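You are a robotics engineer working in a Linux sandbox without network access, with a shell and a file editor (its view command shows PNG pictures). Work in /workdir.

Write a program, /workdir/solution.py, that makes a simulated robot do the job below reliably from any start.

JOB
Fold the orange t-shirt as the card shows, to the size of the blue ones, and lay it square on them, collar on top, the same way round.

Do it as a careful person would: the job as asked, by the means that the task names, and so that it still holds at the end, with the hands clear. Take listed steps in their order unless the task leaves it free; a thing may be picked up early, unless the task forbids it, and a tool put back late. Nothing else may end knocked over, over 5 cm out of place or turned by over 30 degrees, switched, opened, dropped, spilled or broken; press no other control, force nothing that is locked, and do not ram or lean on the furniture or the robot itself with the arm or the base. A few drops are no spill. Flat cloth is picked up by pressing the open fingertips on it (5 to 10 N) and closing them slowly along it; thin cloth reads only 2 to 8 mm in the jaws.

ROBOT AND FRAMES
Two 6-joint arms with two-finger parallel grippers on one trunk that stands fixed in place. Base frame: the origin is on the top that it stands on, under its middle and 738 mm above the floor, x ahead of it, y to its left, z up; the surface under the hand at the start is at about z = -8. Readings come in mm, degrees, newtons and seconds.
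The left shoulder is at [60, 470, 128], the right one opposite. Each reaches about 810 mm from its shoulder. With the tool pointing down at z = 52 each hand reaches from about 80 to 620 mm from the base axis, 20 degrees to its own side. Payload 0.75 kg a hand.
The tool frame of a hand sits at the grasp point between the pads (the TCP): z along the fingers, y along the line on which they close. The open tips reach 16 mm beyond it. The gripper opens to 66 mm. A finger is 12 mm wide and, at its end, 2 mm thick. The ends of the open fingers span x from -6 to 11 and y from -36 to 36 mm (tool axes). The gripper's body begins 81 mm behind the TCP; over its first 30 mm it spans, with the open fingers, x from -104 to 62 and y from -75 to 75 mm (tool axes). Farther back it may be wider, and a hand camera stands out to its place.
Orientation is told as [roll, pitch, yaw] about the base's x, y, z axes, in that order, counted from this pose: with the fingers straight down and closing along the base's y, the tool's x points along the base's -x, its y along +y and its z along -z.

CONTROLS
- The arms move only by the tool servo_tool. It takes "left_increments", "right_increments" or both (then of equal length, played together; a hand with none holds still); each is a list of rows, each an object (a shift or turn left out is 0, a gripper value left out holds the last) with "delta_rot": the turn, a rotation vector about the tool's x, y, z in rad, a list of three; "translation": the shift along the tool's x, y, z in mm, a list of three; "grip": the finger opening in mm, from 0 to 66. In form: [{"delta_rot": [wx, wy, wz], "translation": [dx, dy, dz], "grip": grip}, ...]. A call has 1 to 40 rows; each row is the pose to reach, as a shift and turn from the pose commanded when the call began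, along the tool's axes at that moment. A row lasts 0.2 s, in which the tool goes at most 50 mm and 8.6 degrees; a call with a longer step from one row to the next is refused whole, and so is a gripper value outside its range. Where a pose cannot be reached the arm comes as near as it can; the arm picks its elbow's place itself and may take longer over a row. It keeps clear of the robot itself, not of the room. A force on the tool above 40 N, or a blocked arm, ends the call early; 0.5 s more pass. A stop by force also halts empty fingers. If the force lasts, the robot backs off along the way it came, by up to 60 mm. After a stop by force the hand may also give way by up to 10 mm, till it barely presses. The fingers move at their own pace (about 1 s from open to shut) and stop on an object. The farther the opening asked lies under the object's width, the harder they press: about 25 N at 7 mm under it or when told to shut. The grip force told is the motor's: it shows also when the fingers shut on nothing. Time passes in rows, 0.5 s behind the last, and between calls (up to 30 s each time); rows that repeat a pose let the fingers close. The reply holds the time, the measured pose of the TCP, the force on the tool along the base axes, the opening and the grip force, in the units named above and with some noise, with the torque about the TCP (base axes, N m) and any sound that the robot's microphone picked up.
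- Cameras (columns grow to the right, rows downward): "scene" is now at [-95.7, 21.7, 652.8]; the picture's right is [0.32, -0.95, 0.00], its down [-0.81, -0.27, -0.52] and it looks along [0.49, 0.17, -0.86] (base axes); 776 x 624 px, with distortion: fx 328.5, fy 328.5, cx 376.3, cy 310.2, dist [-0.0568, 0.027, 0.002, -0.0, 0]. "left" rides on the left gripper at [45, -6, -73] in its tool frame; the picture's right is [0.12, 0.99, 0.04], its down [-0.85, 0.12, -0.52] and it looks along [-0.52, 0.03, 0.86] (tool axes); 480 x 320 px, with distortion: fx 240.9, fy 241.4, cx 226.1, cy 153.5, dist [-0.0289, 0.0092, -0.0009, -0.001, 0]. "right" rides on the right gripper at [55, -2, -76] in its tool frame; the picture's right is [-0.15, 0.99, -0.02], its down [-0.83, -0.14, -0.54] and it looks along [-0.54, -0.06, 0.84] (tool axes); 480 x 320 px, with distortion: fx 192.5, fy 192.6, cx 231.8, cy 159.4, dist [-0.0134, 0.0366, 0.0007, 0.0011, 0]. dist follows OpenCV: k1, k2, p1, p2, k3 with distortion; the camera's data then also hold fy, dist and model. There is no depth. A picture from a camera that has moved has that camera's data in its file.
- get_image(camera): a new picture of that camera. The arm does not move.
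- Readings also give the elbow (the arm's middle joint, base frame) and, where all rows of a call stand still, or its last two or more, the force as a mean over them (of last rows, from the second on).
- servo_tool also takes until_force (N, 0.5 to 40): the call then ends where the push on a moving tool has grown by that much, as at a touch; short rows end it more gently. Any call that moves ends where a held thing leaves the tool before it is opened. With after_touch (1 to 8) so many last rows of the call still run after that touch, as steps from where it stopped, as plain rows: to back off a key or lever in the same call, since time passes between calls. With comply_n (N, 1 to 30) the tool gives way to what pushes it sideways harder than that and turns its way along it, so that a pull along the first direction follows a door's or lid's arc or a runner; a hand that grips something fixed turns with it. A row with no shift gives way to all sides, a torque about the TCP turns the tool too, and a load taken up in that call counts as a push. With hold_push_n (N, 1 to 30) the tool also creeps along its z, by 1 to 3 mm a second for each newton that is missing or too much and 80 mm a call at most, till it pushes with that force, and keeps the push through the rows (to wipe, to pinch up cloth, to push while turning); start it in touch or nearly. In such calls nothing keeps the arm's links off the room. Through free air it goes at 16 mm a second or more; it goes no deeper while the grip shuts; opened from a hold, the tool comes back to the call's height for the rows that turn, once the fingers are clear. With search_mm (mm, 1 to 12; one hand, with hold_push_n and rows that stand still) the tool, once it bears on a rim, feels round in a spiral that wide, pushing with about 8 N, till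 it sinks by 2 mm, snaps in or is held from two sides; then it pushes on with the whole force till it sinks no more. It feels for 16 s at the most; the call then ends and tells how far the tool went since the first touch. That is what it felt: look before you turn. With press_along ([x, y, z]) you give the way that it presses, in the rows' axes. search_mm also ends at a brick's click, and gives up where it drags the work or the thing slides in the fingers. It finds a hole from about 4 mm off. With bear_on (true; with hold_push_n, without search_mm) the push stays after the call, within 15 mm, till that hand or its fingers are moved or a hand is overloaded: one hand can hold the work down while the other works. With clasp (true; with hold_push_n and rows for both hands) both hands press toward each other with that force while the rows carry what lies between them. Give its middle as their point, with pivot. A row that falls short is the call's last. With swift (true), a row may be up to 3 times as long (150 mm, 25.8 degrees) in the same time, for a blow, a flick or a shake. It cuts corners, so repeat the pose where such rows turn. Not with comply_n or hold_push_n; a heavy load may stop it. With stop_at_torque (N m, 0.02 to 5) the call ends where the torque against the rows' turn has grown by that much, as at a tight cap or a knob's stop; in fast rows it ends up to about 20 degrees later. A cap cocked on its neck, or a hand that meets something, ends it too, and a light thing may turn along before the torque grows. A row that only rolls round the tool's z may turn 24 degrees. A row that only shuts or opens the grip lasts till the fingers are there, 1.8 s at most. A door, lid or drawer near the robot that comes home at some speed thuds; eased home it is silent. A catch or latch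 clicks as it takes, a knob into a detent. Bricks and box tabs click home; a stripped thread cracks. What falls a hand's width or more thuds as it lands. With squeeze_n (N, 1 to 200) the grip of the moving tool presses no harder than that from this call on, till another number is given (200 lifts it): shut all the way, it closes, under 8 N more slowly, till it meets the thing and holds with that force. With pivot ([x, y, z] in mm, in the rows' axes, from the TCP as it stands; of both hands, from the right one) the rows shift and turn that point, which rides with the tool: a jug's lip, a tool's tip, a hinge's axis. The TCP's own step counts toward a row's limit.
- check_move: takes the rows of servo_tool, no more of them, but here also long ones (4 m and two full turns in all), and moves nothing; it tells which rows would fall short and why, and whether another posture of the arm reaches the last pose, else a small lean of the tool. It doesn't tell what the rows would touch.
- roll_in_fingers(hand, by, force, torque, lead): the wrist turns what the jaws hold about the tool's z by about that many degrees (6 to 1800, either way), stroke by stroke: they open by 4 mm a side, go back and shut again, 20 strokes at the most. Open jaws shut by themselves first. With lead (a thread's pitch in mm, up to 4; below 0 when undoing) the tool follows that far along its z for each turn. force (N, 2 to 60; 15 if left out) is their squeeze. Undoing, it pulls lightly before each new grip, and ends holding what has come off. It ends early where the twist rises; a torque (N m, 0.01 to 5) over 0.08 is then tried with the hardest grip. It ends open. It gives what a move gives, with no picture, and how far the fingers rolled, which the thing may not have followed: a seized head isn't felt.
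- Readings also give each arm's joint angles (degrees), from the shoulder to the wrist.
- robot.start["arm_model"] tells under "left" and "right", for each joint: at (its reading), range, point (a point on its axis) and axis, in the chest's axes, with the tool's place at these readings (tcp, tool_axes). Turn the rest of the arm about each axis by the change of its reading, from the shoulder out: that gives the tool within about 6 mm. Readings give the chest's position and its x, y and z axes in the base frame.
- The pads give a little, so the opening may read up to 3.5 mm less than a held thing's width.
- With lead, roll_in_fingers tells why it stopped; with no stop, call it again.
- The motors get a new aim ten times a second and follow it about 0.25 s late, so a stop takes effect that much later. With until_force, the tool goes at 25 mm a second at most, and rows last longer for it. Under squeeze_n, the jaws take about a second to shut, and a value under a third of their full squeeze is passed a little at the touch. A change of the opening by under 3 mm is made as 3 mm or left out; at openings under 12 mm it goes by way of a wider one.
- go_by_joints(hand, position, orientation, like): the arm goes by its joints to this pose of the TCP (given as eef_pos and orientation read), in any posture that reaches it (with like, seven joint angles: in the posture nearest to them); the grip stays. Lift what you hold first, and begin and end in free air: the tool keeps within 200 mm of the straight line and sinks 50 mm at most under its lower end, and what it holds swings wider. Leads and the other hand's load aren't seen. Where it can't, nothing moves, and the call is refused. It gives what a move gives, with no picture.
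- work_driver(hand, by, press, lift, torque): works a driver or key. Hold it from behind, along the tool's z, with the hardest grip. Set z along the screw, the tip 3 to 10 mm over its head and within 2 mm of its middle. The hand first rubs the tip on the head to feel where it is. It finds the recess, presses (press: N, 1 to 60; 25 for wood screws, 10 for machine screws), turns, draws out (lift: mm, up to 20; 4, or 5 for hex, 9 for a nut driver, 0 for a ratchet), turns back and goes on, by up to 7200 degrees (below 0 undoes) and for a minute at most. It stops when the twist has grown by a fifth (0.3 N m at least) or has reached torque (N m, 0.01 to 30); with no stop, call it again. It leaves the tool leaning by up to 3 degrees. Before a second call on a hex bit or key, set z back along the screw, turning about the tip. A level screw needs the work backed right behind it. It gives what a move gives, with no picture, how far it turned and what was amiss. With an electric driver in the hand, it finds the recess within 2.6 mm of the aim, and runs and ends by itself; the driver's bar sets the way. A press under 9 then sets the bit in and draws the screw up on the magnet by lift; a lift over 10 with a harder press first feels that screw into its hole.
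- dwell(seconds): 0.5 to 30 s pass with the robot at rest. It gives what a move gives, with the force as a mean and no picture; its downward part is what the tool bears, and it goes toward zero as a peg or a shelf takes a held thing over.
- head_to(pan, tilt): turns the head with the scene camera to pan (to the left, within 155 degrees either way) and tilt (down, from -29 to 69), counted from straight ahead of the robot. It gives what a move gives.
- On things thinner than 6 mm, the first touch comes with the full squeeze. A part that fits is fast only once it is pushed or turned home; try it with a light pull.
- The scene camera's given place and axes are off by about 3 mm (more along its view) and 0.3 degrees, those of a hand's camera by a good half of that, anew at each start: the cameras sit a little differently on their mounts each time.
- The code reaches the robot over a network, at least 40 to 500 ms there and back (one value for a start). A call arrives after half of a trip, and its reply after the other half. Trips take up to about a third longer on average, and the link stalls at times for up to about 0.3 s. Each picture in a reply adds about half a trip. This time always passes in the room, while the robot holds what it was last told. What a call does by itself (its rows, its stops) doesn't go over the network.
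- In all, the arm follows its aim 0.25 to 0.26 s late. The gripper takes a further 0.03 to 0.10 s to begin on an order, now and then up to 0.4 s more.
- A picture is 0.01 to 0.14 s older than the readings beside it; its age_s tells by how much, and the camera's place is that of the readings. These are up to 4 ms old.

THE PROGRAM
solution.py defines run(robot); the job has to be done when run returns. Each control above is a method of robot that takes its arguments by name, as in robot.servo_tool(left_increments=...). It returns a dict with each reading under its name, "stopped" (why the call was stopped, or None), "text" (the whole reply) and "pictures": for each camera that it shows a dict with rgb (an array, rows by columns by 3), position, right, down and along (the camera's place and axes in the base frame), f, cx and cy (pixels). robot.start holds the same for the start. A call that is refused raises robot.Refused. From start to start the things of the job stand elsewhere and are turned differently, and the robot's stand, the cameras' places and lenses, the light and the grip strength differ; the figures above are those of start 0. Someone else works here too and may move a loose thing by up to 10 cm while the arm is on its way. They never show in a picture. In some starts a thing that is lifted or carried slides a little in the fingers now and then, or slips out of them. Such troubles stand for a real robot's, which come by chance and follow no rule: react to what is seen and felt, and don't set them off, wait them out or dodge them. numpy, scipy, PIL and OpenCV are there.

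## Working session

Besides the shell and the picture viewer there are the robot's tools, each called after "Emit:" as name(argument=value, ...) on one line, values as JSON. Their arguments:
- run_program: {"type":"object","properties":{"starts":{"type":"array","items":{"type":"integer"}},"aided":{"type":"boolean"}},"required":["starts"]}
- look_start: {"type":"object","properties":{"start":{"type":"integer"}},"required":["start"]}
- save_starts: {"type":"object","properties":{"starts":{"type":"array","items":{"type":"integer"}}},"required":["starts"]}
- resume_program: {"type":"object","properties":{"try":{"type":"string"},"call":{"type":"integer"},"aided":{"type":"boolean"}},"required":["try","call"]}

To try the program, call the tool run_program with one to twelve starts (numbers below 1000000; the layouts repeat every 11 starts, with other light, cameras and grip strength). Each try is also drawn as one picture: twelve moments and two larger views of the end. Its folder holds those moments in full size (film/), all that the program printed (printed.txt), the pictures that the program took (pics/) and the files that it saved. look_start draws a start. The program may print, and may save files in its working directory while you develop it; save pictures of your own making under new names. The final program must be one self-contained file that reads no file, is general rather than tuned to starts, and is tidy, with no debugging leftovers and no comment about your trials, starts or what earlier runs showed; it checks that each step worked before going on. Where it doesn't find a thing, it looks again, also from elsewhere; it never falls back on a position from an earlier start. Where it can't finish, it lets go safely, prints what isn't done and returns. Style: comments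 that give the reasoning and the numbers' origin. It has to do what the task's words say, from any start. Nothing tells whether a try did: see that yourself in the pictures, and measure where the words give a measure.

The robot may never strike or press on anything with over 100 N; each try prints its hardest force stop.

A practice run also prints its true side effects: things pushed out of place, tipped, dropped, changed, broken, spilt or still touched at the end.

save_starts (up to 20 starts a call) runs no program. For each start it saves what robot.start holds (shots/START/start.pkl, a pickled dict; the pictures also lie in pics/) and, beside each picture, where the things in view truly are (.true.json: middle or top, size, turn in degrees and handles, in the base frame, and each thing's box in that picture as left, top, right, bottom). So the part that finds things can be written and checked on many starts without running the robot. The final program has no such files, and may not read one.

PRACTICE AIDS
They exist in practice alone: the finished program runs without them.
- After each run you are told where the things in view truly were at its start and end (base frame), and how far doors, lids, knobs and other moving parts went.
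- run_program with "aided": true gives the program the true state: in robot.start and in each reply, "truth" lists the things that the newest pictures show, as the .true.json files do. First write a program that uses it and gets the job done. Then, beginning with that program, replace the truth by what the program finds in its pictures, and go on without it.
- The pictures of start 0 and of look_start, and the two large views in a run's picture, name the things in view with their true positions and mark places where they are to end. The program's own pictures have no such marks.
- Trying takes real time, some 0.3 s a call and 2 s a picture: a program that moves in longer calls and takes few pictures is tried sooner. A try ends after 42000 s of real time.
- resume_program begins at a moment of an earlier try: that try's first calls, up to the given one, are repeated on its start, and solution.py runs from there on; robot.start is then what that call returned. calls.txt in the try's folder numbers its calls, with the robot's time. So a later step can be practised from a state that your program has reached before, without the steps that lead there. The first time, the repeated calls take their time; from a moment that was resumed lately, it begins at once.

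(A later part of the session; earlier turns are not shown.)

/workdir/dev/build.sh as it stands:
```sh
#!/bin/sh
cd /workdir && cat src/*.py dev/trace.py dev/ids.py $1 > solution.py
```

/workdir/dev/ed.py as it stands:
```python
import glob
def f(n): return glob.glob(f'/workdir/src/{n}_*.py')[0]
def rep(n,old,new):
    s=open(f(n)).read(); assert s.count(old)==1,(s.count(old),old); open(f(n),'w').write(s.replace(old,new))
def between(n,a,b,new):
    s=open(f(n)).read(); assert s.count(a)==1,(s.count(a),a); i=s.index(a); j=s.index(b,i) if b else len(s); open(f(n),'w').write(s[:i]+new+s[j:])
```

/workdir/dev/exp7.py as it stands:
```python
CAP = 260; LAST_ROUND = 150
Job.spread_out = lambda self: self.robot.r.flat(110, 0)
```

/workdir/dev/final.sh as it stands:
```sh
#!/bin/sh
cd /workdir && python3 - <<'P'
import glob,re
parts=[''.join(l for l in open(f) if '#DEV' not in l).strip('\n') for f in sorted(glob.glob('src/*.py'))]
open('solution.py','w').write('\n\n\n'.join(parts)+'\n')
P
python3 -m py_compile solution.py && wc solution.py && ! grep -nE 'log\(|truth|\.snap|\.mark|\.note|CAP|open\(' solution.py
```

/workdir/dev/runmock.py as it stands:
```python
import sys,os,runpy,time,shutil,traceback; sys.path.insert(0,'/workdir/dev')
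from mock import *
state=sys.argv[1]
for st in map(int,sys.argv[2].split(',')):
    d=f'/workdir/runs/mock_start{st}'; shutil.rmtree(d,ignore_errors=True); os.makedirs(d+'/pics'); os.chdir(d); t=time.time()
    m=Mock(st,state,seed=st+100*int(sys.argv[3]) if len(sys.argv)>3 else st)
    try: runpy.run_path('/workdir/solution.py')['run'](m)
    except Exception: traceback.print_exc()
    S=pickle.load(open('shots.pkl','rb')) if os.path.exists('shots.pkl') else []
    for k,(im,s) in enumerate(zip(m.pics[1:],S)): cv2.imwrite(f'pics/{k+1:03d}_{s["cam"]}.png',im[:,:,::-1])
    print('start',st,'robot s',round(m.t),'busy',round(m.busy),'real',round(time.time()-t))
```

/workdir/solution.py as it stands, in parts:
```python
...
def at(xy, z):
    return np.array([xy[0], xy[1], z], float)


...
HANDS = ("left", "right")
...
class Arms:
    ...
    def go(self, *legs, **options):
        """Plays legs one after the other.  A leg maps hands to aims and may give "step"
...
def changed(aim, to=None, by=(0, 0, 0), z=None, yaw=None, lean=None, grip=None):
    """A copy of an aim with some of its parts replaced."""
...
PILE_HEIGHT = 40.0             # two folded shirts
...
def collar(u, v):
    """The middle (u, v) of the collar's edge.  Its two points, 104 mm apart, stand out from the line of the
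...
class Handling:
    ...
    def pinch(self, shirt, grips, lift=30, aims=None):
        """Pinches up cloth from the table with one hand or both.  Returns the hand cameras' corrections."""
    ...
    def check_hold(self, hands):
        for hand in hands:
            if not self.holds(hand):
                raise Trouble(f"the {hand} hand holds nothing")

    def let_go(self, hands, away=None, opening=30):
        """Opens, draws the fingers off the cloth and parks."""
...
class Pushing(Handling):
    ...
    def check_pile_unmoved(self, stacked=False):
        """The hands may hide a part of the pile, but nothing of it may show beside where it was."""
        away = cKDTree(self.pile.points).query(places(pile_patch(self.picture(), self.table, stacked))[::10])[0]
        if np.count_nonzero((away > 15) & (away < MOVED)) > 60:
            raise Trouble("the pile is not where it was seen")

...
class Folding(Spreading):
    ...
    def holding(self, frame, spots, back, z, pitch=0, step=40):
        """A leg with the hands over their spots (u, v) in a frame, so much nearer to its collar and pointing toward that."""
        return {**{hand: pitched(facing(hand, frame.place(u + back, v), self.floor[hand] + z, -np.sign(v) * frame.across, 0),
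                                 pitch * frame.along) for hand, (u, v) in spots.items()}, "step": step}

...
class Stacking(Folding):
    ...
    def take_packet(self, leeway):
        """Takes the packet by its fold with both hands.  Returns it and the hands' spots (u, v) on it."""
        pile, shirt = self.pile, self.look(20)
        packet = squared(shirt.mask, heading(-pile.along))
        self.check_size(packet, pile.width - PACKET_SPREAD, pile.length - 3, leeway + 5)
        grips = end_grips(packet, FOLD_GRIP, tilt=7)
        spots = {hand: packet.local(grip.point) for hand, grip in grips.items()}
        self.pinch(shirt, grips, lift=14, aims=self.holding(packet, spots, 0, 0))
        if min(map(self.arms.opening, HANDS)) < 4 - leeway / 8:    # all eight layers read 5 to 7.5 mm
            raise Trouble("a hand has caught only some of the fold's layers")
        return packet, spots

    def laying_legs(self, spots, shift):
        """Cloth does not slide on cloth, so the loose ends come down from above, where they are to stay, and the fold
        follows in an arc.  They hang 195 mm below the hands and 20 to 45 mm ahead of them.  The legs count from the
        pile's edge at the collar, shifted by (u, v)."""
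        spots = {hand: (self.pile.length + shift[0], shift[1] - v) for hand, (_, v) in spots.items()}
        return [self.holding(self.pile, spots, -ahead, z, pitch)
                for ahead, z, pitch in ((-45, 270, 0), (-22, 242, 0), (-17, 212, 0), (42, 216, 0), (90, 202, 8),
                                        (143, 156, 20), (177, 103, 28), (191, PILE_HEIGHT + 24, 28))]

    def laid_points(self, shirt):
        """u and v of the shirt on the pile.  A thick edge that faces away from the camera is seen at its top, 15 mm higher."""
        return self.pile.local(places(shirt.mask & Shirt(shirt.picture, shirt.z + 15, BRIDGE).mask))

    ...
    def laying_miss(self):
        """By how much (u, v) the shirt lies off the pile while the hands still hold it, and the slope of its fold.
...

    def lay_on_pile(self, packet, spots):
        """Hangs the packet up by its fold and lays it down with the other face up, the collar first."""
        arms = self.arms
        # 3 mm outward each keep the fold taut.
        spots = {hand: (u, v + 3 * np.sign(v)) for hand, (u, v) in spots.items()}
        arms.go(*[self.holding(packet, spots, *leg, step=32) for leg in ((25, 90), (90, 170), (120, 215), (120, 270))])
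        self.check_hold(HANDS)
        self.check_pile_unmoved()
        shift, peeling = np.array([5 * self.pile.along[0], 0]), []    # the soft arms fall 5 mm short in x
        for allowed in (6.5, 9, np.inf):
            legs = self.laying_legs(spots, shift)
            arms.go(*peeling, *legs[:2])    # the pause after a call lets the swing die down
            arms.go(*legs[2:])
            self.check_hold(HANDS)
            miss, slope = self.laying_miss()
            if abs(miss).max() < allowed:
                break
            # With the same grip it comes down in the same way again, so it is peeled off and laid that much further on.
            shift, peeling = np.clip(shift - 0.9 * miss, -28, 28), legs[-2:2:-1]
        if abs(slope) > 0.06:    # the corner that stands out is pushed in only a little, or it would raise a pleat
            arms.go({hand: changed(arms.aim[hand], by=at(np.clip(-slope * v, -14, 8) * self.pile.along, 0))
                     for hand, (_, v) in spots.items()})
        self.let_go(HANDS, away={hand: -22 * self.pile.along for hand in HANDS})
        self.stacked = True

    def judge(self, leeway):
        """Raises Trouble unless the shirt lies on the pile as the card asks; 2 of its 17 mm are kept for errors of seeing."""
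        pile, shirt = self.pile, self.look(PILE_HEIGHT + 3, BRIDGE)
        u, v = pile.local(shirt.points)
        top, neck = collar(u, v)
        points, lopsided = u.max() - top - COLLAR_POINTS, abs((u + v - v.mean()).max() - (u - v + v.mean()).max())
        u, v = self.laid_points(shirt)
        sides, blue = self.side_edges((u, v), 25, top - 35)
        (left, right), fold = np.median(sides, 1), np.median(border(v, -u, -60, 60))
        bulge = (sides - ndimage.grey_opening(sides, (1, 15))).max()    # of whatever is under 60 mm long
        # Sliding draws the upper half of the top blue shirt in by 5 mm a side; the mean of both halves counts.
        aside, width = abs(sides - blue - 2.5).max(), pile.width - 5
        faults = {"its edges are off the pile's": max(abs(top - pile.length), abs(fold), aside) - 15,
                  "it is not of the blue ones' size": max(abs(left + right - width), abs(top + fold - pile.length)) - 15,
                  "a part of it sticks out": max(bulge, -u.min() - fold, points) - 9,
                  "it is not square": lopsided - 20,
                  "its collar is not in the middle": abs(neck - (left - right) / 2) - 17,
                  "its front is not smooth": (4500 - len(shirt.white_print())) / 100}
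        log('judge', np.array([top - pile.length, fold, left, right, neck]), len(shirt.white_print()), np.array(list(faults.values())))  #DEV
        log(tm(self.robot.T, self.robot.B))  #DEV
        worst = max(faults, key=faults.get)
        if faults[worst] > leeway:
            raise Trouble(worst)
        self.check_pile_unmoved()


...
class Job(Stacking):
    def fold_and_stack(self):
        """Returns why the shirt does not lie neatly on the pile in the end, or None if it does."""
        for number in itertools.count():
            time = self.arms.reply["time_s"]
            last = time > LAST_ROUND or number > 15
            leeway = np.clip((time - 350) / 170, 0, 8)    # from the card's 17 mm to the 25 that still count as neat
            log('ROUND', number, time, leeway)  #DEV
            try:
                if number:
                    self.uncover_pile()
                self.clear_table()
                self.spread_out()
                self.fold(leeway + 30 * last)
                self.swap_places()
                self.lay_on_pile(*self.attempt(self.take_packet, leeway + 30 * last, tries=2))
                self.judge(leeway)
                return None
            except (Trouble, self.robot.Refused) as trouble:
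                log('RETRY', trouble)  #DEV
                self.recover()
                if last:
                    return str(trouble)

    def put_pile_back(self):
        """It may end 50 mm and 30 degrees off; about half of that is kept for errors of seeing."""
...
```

```bash
cd /workdir && python3 - <<'E'
exec(open('/workdir/dev/ed.py').read())
rep(70,'''Returns it and the hands' spots (u, v) on it."""''','''Returns it, the hands' spots (u, v) on it and their corrections."""''')
rep(70,'        self.pinch(shirt, grips, lift=14, aims=self.holding(packet','        corrections = self.pinch(shirt, grips, lift=14, aims=self.holding(packet')
rep(70,'return packet, spots\n','return packet, spots, corrections\n')
between(70,'    def laying_legs','    def laid_points','''    def laying_legs(self, spots):
        """Cloth does not slide on cloth, so the loose ends come down from above, where they are to stay, and the fold
        follows in an arc.  They hang 195 mm below the hands and 20 to 45 mm ahead of them.  The legs count from
        the hands' spots on the pile's edge at the collar."""
        return [self.holding(self.pile, spots, -ahead, z, pitch)
                for ahead, z, pitch in ((-50, 270, 0), (-27, 242, 0), (-22, 212, 0), (37, 216, 0), (85, 202, 8),
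                                        (138, 156, 20), (172, 103, 28), (186, PILE_HEIGHT + 24, 28))]

''')
between(70,'    def lay_on_pile','    def judge','''    def lay_on_pile(self, packet, spots, corrections):
        """Hangs the packet up by its fold and lays it down with the other face up, the collar first."""
        arms, pile = self.arms, self.pile
        # 3 mm outward each keep the fold taut.
        spots = {hand: (u, v + 3 * np.sign(v)) for hand, (u, v) in spots.items()}
        arms.go(*[self.holding(packet, spots, *leg, step=32) for leg in ((25, 90), (90, 170), (120, 215), (120, 270))])
        self.check_hold(HANDS)
        self.check_pile_unmoved()
        # Over the pile, an arm's readings err in the same way as its camera has found at the grip.
        spots = {hand: np.array([pile.length + 1.2 * corrections[hand] @ pile.along, -v]) for hand, (_, v) in spots.items()}
        shift, peeling = np.zeros(2), []
        for allowed in (6.5, 9, np.inf):
            legs = self.laying_legs({hand: spot + shift for hand, spot in spots.items()})
            arms.go(*peeling, *legs[:2])    # the pause after a call lets the swing die down
            arms.go(*legs[2:])
            self.check_hold(HANDS)
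            miss, slope = self.laying_miss()
            if abs(miss).max() < allowed:
                break
            # With the same grip it comes down in the same way again, so it is peeled off and laid that much further on.
            shift, peeling = np.clip(shift - 0.9 * miss, -28, 28), legs[-2:2:-1]
        if abs(slope) > 0.06:    # the corner that stands out is pushed in only a little, or it would raise a pleat
            arms.go({hand: changed(arms.aim[hand], by=at(np.clip(slope * v, -14, 8) * pile.along, 0))
                     for hand, (_, v) in spots.items()})
        self.let_go(HANDS, away={hand: -22 * pile.along for hand in HANDS})
        self.stacked = True

''')
between(70,'        # Sliding draws the upper half','        faults = {','''        # Sliding draws the upper half of the top blue shirt in by 5 mm a side; the mean of both halves counts.
        # A corner that droops over the pile's side is seen about 2 mm short.
        aside = max((sides - blue).max() - 2.5, (blue - sides).max(), abs(v).max() + 2 - pile.width / 2)
        width = pile.width - 5
''')
rep(70,'(4500 - len','(4200 - len')
rep(70,'''                    return str(trouble)
''','''                    return str(trouble)
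                print(f"Folding again, because {trouble}.")
''')
E
sh dev/build.sh dev/exp7.py && timeout 500 python3 dev/runmock.py down 0,6 2>&1 | tail -4; grep -hE '^(GAP|TROUBLE|miss)|Error' runs/mock_start[06]/log.txt | cut -c1-100 | head -20; sh dev/final.sh && cp solution.py dev/final_062.py && cp -r src dev/src_062 && python3 - <<'E'
import ast,builtins
src=open('/workdir/solution.py').read(); t=ast.parse(src)
defs={n.name for n in ast.walk(t) if isinstance(n,(ast.FunctionDef,ast.ClassDef))}
store={n.id for n in ast.walk(t) if isinstance(n,ast.Name) and isinstance(n.ctx,ast.Store)}|{a.arg for n in ast.walk(t) if isinstance(n,ast.arguments) for a in n.args+[x for x in (n.vararg,n.kwarg) if x]}
imp={(a.asname or a.name) for n in ast.walk(t) if isinstance(n,(ast.Import,ast.ImportFrom)) for a in n.names}
load={n.id for n in ast.walk(t) if isinstance(n,ast.Name) and isinstance(n.ctx,ast.Load)}; attr={n.attr for n in ast.walk(t) if isinstance(n,ast.Attribute) and isinstance(n.ctx,ast.Load)}
print('undefined',load-defs-store-imp-set(dir(builtins))); print('unused',(defs|store|imp)-load-attr)
E
cat runs/061_start92/pics/190_scene.json | head -c 600
```

```text
Folding again, because its front is not smooth.
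Not done: the orange shirt does not lie neatly on the pile: its front is not smooth.
Not done: the pile is not back in its place as it should be: the orange shirt has been rumpled on the way.
start 6 robot s 323 busy 92 real 22
miss [-24.2  -6.3 -10.    0. ]
miss [-10.2 -14.3   3.2   0. ]
miss [ 35.3 -20.4  -2.    3.7]
miss [-10.9   7.5  -2.    9.6]
miss [-5.2  0.7  5.5  3.5]
miss [ 30.3 -24.5  -1.    1.6]
miss [-15.3   0.7  -3.    2.5]
 1614 11205 86467 solution.py
undefined {'stop', 'trouble', 'tries'}
unused {'_'}
cat: runs/061_start92/pics/190_scene.json: No such file or directory
```

Emit:
run_program(starts=[103,104,105,106,107,108,109,110,111,112,113,114], aided=false)

```text
start 103: the program ran to its end; ended at 325 s after 172 calls; force stops 0; side effects: none; picture: runs/062_start103/film.png
truly, at the start (base frame, mm): orange t-shirt middle [270.0, 207.0, 26.0], its own corners (two of the hem, then the upper outer ends) [[267.0, 156.0, -1.0], [251.0, 219.0, -2.0], [224.0, 282.0, -2.0], [327.0, 157.0, -2.0]], the middle of its top edge [267.0, 264.0, 19.0], 20% lying open; clothes peg box middle [752.0, -453.0, 47.0], turned -96.0 degrees; folded blue t-shirt middle [133.0, -166.0, 27.0]; folded blue t-shirt middle [140.0, -170.0, 7.0]
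truly, at the end (base frame, mm): orange t-shirt middle [131.0, -157.0, 47.0], its own corners (two of the hem, then the upper outer ends) [[238.0, -116.0, 36.0], [206.0, -191.0, 40.0], [178.0, -97.0, 51.0], [165.0, -214.0, 44.0]], the middle of its top edge [242.0, -141.0, 34.0], 25% lying open; folded blue t-shirt middle [153.0, -151.0, 22.0]; folded blue t-shirt middle [159.0, -156.0, 5.0]

start 104: the program ran to its end; ended at 1036 s after 533 calls; force stops 1, the hardest at 45 N; side effects: none; picture: runs/062_start104/film.png
truly, at the start (base frame, mm): orange t-shirt middle [314.0, -116.0, 19.0], its own corners (two of the hem, then the upper outer ends) [[317.0, -65.0, -8.0], [334.0, -128.0, -9.0], [362.0, -190.0, -8.0], [257.0, -67.0, -8.0]], the middle of its top edge [318.0, -173.0, 12.0], 21% lying open; folded blue t-shirt middle [357.0, 276.0, 20.0]; folded blue t-shirt middle [356.0, 284.0, 0.0]
truly, at the end (base frame, mm): orange t-shirt middle [376.0, 270.0, 38.0], its own corners (two of the hem, then the upper outer ends) [[258.0, 298.0, 34.0], [321.0, 358.0, 39.0], [314.0, 252.0, 50.0], [399.0, 343.0, 39.0]], the middle of its top edge [287.0, 339.0, 37.0], 26% lying open; folded blue t-shirt middle [373.0, 277.0, 16.0]; folded blue t-shirt middle [372.0, 282.0, -1.0]
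Folding again, because the shirt does not come to lie spread out.
Folding again, because it is not square.

start 105: the program ran to its end; ended at 338 s after 171 calls; force stops 0; side effects: none; picture: runs/062_start105/film.png
truly, at the start (base frame, mm): orange t-shirt middle [270.0, 3.0, 24.0], its own corners (two of the hem, then the upper outer ends) [[277.0, 54.0, -3.0], [289.0, -11.0, -4.0], [312.0, -75.0, -3.0], [217.0, 57.0, -3.0]], the middle of its top edge [270.0, -54.0, 17.0], 20% lying open; folded blue t-shirt middle [293.0, 385.0, 25.0]; folded blue t-shirt middle [287.0, 390.0, 5.0]
truly, at the end (base frame, mm): orange t-shirt middle [304.0, 390.0, 45.0], its own corners (two of the hem, then the upper outer ends) [[202.0, 346.0, 47.0], [197.0, 455.0, 46.0], [315.0, 394.0, 39.0], [264.0, 440.0, 54.0]], the middle of its top edge [202.0, 388.0, 39.0], 25% lying open; folded blue t-shirt middle [295.0, 385.0, 22.0]; folded blue t-shirt middle [287.0, 394.0, 4.0]

start 106: the program ran to its end; ended at 328 s after 188 calls; force stops 0; side effects: none; picture: runs/062_start106/film.png
truly, at the start (base frame, mm): orange t-shirt middle [252.0, 54.0, 23.0], its own corners (two of the hem, then the upper outer ends) [[249.0, 2.0, -5.0], [232.0, 66.0, -5.0], [205.0, 128.0, -5.0], [309.0, 4.0, -5.0]], the middle of its top edge [248.0, 111.0, 16.0], 20% lying open; folded blue t-shirt middle [310.0, -434.0, 24.0]; folding card middle [693.0, -21.0, 127.0], turned -84.0 degrees; folded blue t-shirt middle [318.0, -436.0, 4.0]
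truly, at the end (base frame, mm): orange t-shirt middle [303.0, -422.0, 44.0], its own corners (two of the hem, then the upper outer ends) [[377.0, -334.0, 47.0], [421.0, -435.0, 49.0], [300.0, -352.0, 50.0], [311.0, -378.0, 40.0]], the middle of its top edge [394.0, -369.0, 39.0], 26% lying open; folded blue t-shirt middle [315.0, -414.0, 21.0]; folded blue t-shirt middle [325.0, -418.0, 3.0]; flower pot middle [636.0, 605.0, 40.0], turned -32.0 degrees

start 107: the program crashed; ended at 801 s after 407 calls; force stops 1, the hardest at 51 N; side effects: cp pile was pushed out of place; cp tee is still touched; picture: runs/062_start107/film.png
truly, at the start (base frame, mm): orange t-shirt middle [264.0, 207.0, 28.0], its own corners (two of the hem, then the upper outer ends) [[238.0, 163.0, 0.0], [252.0, 227.0, 0.0], [256.0, 295.0, 0.0], [292.0, 137.0, 0.0]], the middle of its top edge [286.0, 260.0, 21.0], 20% lying open; clothes peg box middle [742.0, -438.0, 49.0], turned -97.0 degrees; folded blue t-shirt middle [187.0, -200.0, 29.0]; folded blue t-shirt middle [191.0, -207.0, 9.0]
truly, at the end (base frame, mm): orange t-shirt middle [274.0, -65.0, 49.0], its own corners (two of the hem, then the upper outer ends) [[355.0, -48.0, 51.0], [357.0, -137.0, 50.0], [299.0, -5.0, 56.0], [316.0, -132.0, 57.0]], the middle of its top edge [390.0, -38.0, 41.0], 24% lying open; folded blue t-shirt middle [298.0, -75.0, 24.0]; folded blue t-shirt middle [302.0, -82.0, 7.0]
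Folding again, because the left hand holds nothing.
Folding again, because it is folded to 140 by 426 mm, with 17 mm sticking out.
Folding again, because it is folded to 190 by 203 mm, with 4 mm sticking out.
Traceback (most recent call last):
  File "solution.py", line 1606, in run
    why = job.fold_and_stack()
  File "solution.py", line 1583, in fold_and_stack
    self.lay_on_pile(*self.attempt(self.take_packet, leeway + 30 * last, tries=2))
    ~~~~~~~~~~~~~~~~^^^^^^^^^^^^^^^^^^^^^^^^^^^^^^^^^^^^^^^^^^^^^^^^^^^^^^^^^^^^^^
  File "solution.py", line 1524, in lay_on_pile
    miss, slope = self.laying_miss()
                  ~~~~~~~~~~~~~~~~^^
  File "solution.py", line 1501, in laying_miss
    left, right = np.median(np.subtract(*self.side_edges((u, v), 100, top - 35)), 1)
                                         ~~~~~~~~~~~~~~~^^^^^^^^^^^^^^^^^^^^^^^
  File "solution.py", line 1493, in side_edges
    return [np.array([border(u, side * v, low, high) for side in (1, -1)])
                      ~~~~~~^^^^^^^^^^^^^^^^^^^^^^^^
  File "solution.py", line 448, in border
    tops = np.full(count, values.min())
                          ~~~~~~~~~~^^
ValueError: zero-size array to reduction operation minimum which has no identity

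start 108: the program ran to its end; ended at 2397 s after 1232 calls; force stops 0; side effects: none; picture: runs/062_start108/film.png
truly, at the start (base frame, mm): orange t-shirt middle [308.0, -261.0, 26.0], its own corners (two of the hem, then the upper outer ends) [[343.0, -224.0, -2.0], [316.0, -283.0, -2.0], [296.0, -349.0, -2.0], [296.0, -186.0, -2.0]], the middle of its top edge [274.0, -307.0, 19.0], 20% lying open; folded blue t-shirt middle [266.0, 215.0, 27.0]; folded blue t-shirt middle [258.0, 213.0, 7.0]
truly, at the end (base frame, mm): orange t-shirt middle [277.0, 234.0, 43.0], its own corners (two of the hem, then the upper outer ends) [[245.0, 140.0, 44.0], [154.0, 231.0, 24.0], [232.0, 239.0, 32.0], [227.0, 195.0, 39.0]], the middle of its top edge [210.0, 143.0, 41.0], 28% lying open; folded blue t-shirt middle [272.0, 231.0, 21.0]; folded blue t-shirt middle [265.0, 227.0, 5.0]
Folding again, because it is folded to 173 by 434 mm, with 6 mm sticking out.
Folding again, because its edges are off the pile's.
Folding again, because it is not of the blue ones' size.
Folding again, because it is not square.
Folding again, because its edges are off the pile's.

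start 109: the program ran to its end; ended at 1104 s after 574 calls; force stops 0; side effects: none; picture: runs/062_start109/film.png
truly, at the start (base frame, mm): orange t-shirt middle [298.0, -19.0, 26.0], its own corners (two of the hem, then the upper outer ends) [[311.0, 31.0, -1.0], [315.0, -34.0, -2.0], [330.0, -101.0, -2.0], [252.0, 41.0, -2.0]], the middle of its top edge [291.0, -75.0, 19.0], 20% lying open; folded blue t-shirt middle [422.0, 362.0, 27.0]; folded blue t-shirt middle [413.0, 362.0, 7.0]
truly, at the end (base frame, mm): orange t-shirt middle [444.0, 387.0, 47.0], its own corners (two of the hem, then the upper outer ends) [[388.0, 266.0, 38.0], [361.0, 369.0, 41.0], [406.0, 349.0, 41.0], [414.0, 390.0, 42.0]], the middle of its top edge [352.0, 321.0, 40.0], 26% lying open; folded blue t-shirt middle [438.0, 378.0, 23.0]; folded blue t-shirt middle [433.0, 380.0, 5.0]
Folding again, because a hand has caught only some of the fold's layers.
Folding again, because it is folded to 189 by 201 mm, with 6 mm sticking out.

start 110: the program ran to its end; ended at 337 s after 170 calls; force stops 0; side effects: none; picture: runs/062_start110/film.png
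truly, at the start (base frame, mm): orange t-shirt middle [190.0, 219.0, 20.0], its own corners (two of the hem, then the upper outer ends) [[198.0, 168.0, -7.0], [168.0, 226.0, -7.0], [128.0, 282.0, -7.0], [256.0, 182.0, -7.0]], the middle of its top edge [175.0, 274.0, 13.0], 20% lying open; folded blue t-shirt middle [224.0, -185.0, 21.0]; folded blue t-shirt middle [230.0, -190.0, 1.0]; clothes peg box middle [790.0, -413.0, 42.0], turned -90.0 degrees
truly, at the end (base frame, mm): orange t-shirt middle [229.0, -184.0, 42.0], its own corners (two of the hem, then the upper outer ends) [[312.0, -151.0, 36.0], [313.0, -252.0, 36.0], [261.0, -122.0, 63.0], [279.0, -202.0, 40.0]], the middle of its top edge [349.0, -150.0, 34.0], 26% lying open; folded blue t-shirt middle [252.0, -180.0, 17.0]; folded blue t-shirt middle [258.0, -184.0, 0.0]

start 111: the program ran to its end; ended at 299 s after 168 calls; force stops 0; side effects: none; picture: runs/062_start111/film.png
truly, at the start (base frame, mm): orange t-shirt middle [172.0, 118.0, 26.0], its own corners (two of the hem, then the upper outer ends) [[178.0, 66.0, -1.0], [150.0, 126.0, -2.0], [113.0, 183.0, -2.0], [237.0, 78.0, -2.0]], the middle of its top edge [159.0, 173.0, 19.0], 20% lying open; folded blue t-shirt middle [262.0, -213.0, 27.0]; folded blue t-shirt middle [269.0, -219.0, 7.0]; clothes peg box middle [763.0, -483.0, 47.0], turned -94.0 degrees
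truly, at the end (base frame, mm): orange t-shirt middle [253.0, -209.0, 46.0], its own corners (two of the hem, then the upper outer ends) [[347.0, -162.0, 40.0], [339.0, -283.0, 41.0], [315.0, -216.0, 47.0], [295.0, -244.0, 48.0]], the middle of its top edge [377.0, -205.0, 40.0], 28% lying open; folded blue t-shirt middle [267.0, -203.0, 23.0]; folded blue t-shirt middle [273.0, -208.0, 6.0]

start 112: the program ran to its end; ended at 1118 s after 553 calls; force stops 0; side effects: none; picture: runs/062_start112/film.png
truly, at the start (base frame, mm): orange t-shirt middle [322.0, -84.0, 22.0], its own corners (two of the hem, then the upper outer ends) [[342.0, -37.0, -5.0], [336.0, -102.0, -6.0], [341.0, -170.0, -6.0], [286.0, -18.0, -6.0]], the middle of its top edge [306.0, -139.0, 15.0], 20% lying open; folded blue t-shirt middle [297.0, 303.0, 23.0]; folded blue t-shirt middle [289.0, 306.0, 3.0]
truly, at the end (base frame, mm): orange t-shirt middle [319.0, 309.0, 40.0], its own corners (two of the hem, then the upper outer ends) [[273.0, 206.0, 44.0], [218.0, 325.0, 40.0], [312.0, 298.0, 42.0], [262.0, 260.0, 32.0]], the middle of its top edge [214.0, 275.0, 36.0], 28% lying open; folded blue t-shirt middle [312.0, 309.0, 18.0]; folded blue t-shirt middle [303.0, 311.0, 1.0]
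Folding again, because it is folded to 167 by 424 mm, with 22 mm sticking out.
Folding again, because it is folded to 151 by 205 mm, with 16 mm sticking out.
Folding again, because it is not square.

start 113: the program ran to its end; ended at 640 s after 364 calls; force stops 0; side effects: none; picture: runs/062_start113/film.png
truly, at the start (base frame, mm): orange t-shirt middle [327.0, -115.0, 22.0], its own corners (two of the hem, then the upper outer ends) [[343.0, -65.0, -5.0], [344.0, -131.0, -6.0], [356.0, -198.0, -6.0], [284.0, -52.0, -6.0]], the middle of its top edge [318.0, -171.0, 15.0], 20% lying open; folded blue t-shirt middle [337.0, 285.0, 23.0]; folded blue t-shirt middle [329.0, 287.0, 3.0]
truly, at the end (base frame, mm): orange t-shirt middle [348.0, 302.0, 40.0], its own corners (two of the hem, then the upper outer ends) [[283.0, 204.0, 45.0], [224.0, 310.0, 42.0], [347.0, 242.0, 53.0], [288.0, 345.0, 42.0]], the middle of its top edge [264.0, 233.0, 41.0], 26% lying open; folded blue t-shirt middle [346.0, 293.0, 18.0]; folded blue t-shirt middle [338.0, 293.0, 1.0]
Folding again, because a part of it sticks out.

start 114: the program ran to its end; ended at 793 s after 439 calls; force stops 0; side effects: none; picture: runs/062_start114/film.png
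truly, at the start (base frame, mm): orange t-shirt middle [270.0, 207.0, 26.0], its own corners (two of the hem, then the upper outer ends) [[267.0, 156.0, -1.0], [251.0, 219.0, -2.0], [224.0, 282.0, -2.0], [327.0, 157.0, -2.0]], the middle of its top edge [267.0, 264.0, 19.0], 20% lying open; clothes peg box middle [752.0, -453.0, 47.0], turned -96.0 degrees; folding card middle [681.0, 172.0, 130.0], turned -85.0 degrees; folded blue t-shirt middle [133.0, -166.0, 27.0]; folded blue t-shirt middle [140.0, -170.0, 7.0]
truly, at the end (base frame, mm): orange t-shirt middle [133.0, -166.0, 45.0], its own corners (two of the hem, then the upper outer ends) [[210.0, -120.0, 40.0], [241.0, -237.0, 42.0], [169.0, -140.0, 44.0], [187.0, -130.0, 37.0]], the middle of its top edge [245.0, -166.0, 35.0], 27% lying open; folded blue t-shirt middle [150.0, -166.0, 22.0]; folded blue t-shirt middle [155.0, -169.0, 5.0]
Folding again, because the right hand holds nothing.
Folding again, because its edges are off the pile's.
```

```bash
cd /workdir && d=$(ls -d runs/06*_start103) && ls $d/pics | tail -3 && cat $(ls $d/pics/*scene.json | tail -1) | tr -d ' \n' | head -c 600
```

```text
196_scene.png
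197_scene.json
197_scene.png
{"position":[-86.8,-0.1,658.9],"right":[-0.0004,-1.0,0.0],"down":[-0.8086,0.0003,-0.5883],"along":[0.5883,-0.0002,-0.8086],"f":391.4,"cx":376.7,"cy":313.6,"fy":390.5,"dist":[-0.0882,0.0139,0.0007,-0.0006,0],"model":"radial","age_s":0.042}
```

```bash
cd /workdir; ls runs | tail -15; ls runs/062_start107; ls runs/062_start107/pics | sort -n | tail -8; cat runs/062_start107/printed.txt | tail -30; wc -l src/* solution.py
```

```text
062_start112
062_start113
062_start114
mock_start0
mock_start1
mock_start10
mock_start17
mock_start2
mock_start3
mock_start4
mock_start5
mock_start6
mock_start7
mock_start8
mock_start9
calls.txt
film
film.png
pics
printed.txt
solution.py
431_right.json
431_right.png
432_left.json
432_left.png
438_scene.json
438_scene.png
441_scene.json
441_scene.png
Folding again, because the left hand holds nothing.
Folding again, because it is folded to 140 by 426 mm, with 17 mm sticking out.
Folding again, because it is folded to 190 by 203 mm, with 4 mm sticking out.
Traceback (most recent call last):
  File "solution.py", line 1606, in run
    why = job.fold_and_stack()
  File "solution.py", line 1583, in fold_and_stack
    self.lay_on_pile(*self.attempt(self.take_packet, leeway + 30 * last, tries=2))
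    ~~~~~~~~~~~~~~~~^^^^^^^^^^^^^^^^^^^^^^^^^^^^^^^^^^^^^^^^^^^^^^^^^^^^^^^^^^^^^^
  File "solution.py", line 1524, in lay_on_pile
    miss, slope = self.laying_miss()
                  ~~~~~~~~~~~~~~~~^^
  File "solution.py", line 1501, in laying_miss
    left, right = np.median(np.subtract(*self.side_edges((u, v), 100, top - 35)), 1)
                                         ~~~~~~~~~~~~~~~^^^^^^^^^^^^^^^^^^^^^^^
  File "solution.py", line 1493, in side_edges
    return [np.array([border(u, side * v, low, high) for side in (1, -1)])
                      ~~~~~~^^^^^^^^^^^^^^^^^^^^^^^^
  File "solution.py", line 448, in border
    tops = np.full(count, values.min())
                          ~~~~~~~~~~^^
ValueError: zero-size array to reduction operation minimum which has no identity
    82 src/10_geometry.py
   209 src/20_arms.py
   299 src/30_vision.py
   353 src/40_handling.py
   157 src/45_pushing.py
   212 src/50_spreading.py
   139 src/60_folding.py
   193 src/70_stacking.py
  1614 solution.py
  3258 total
```

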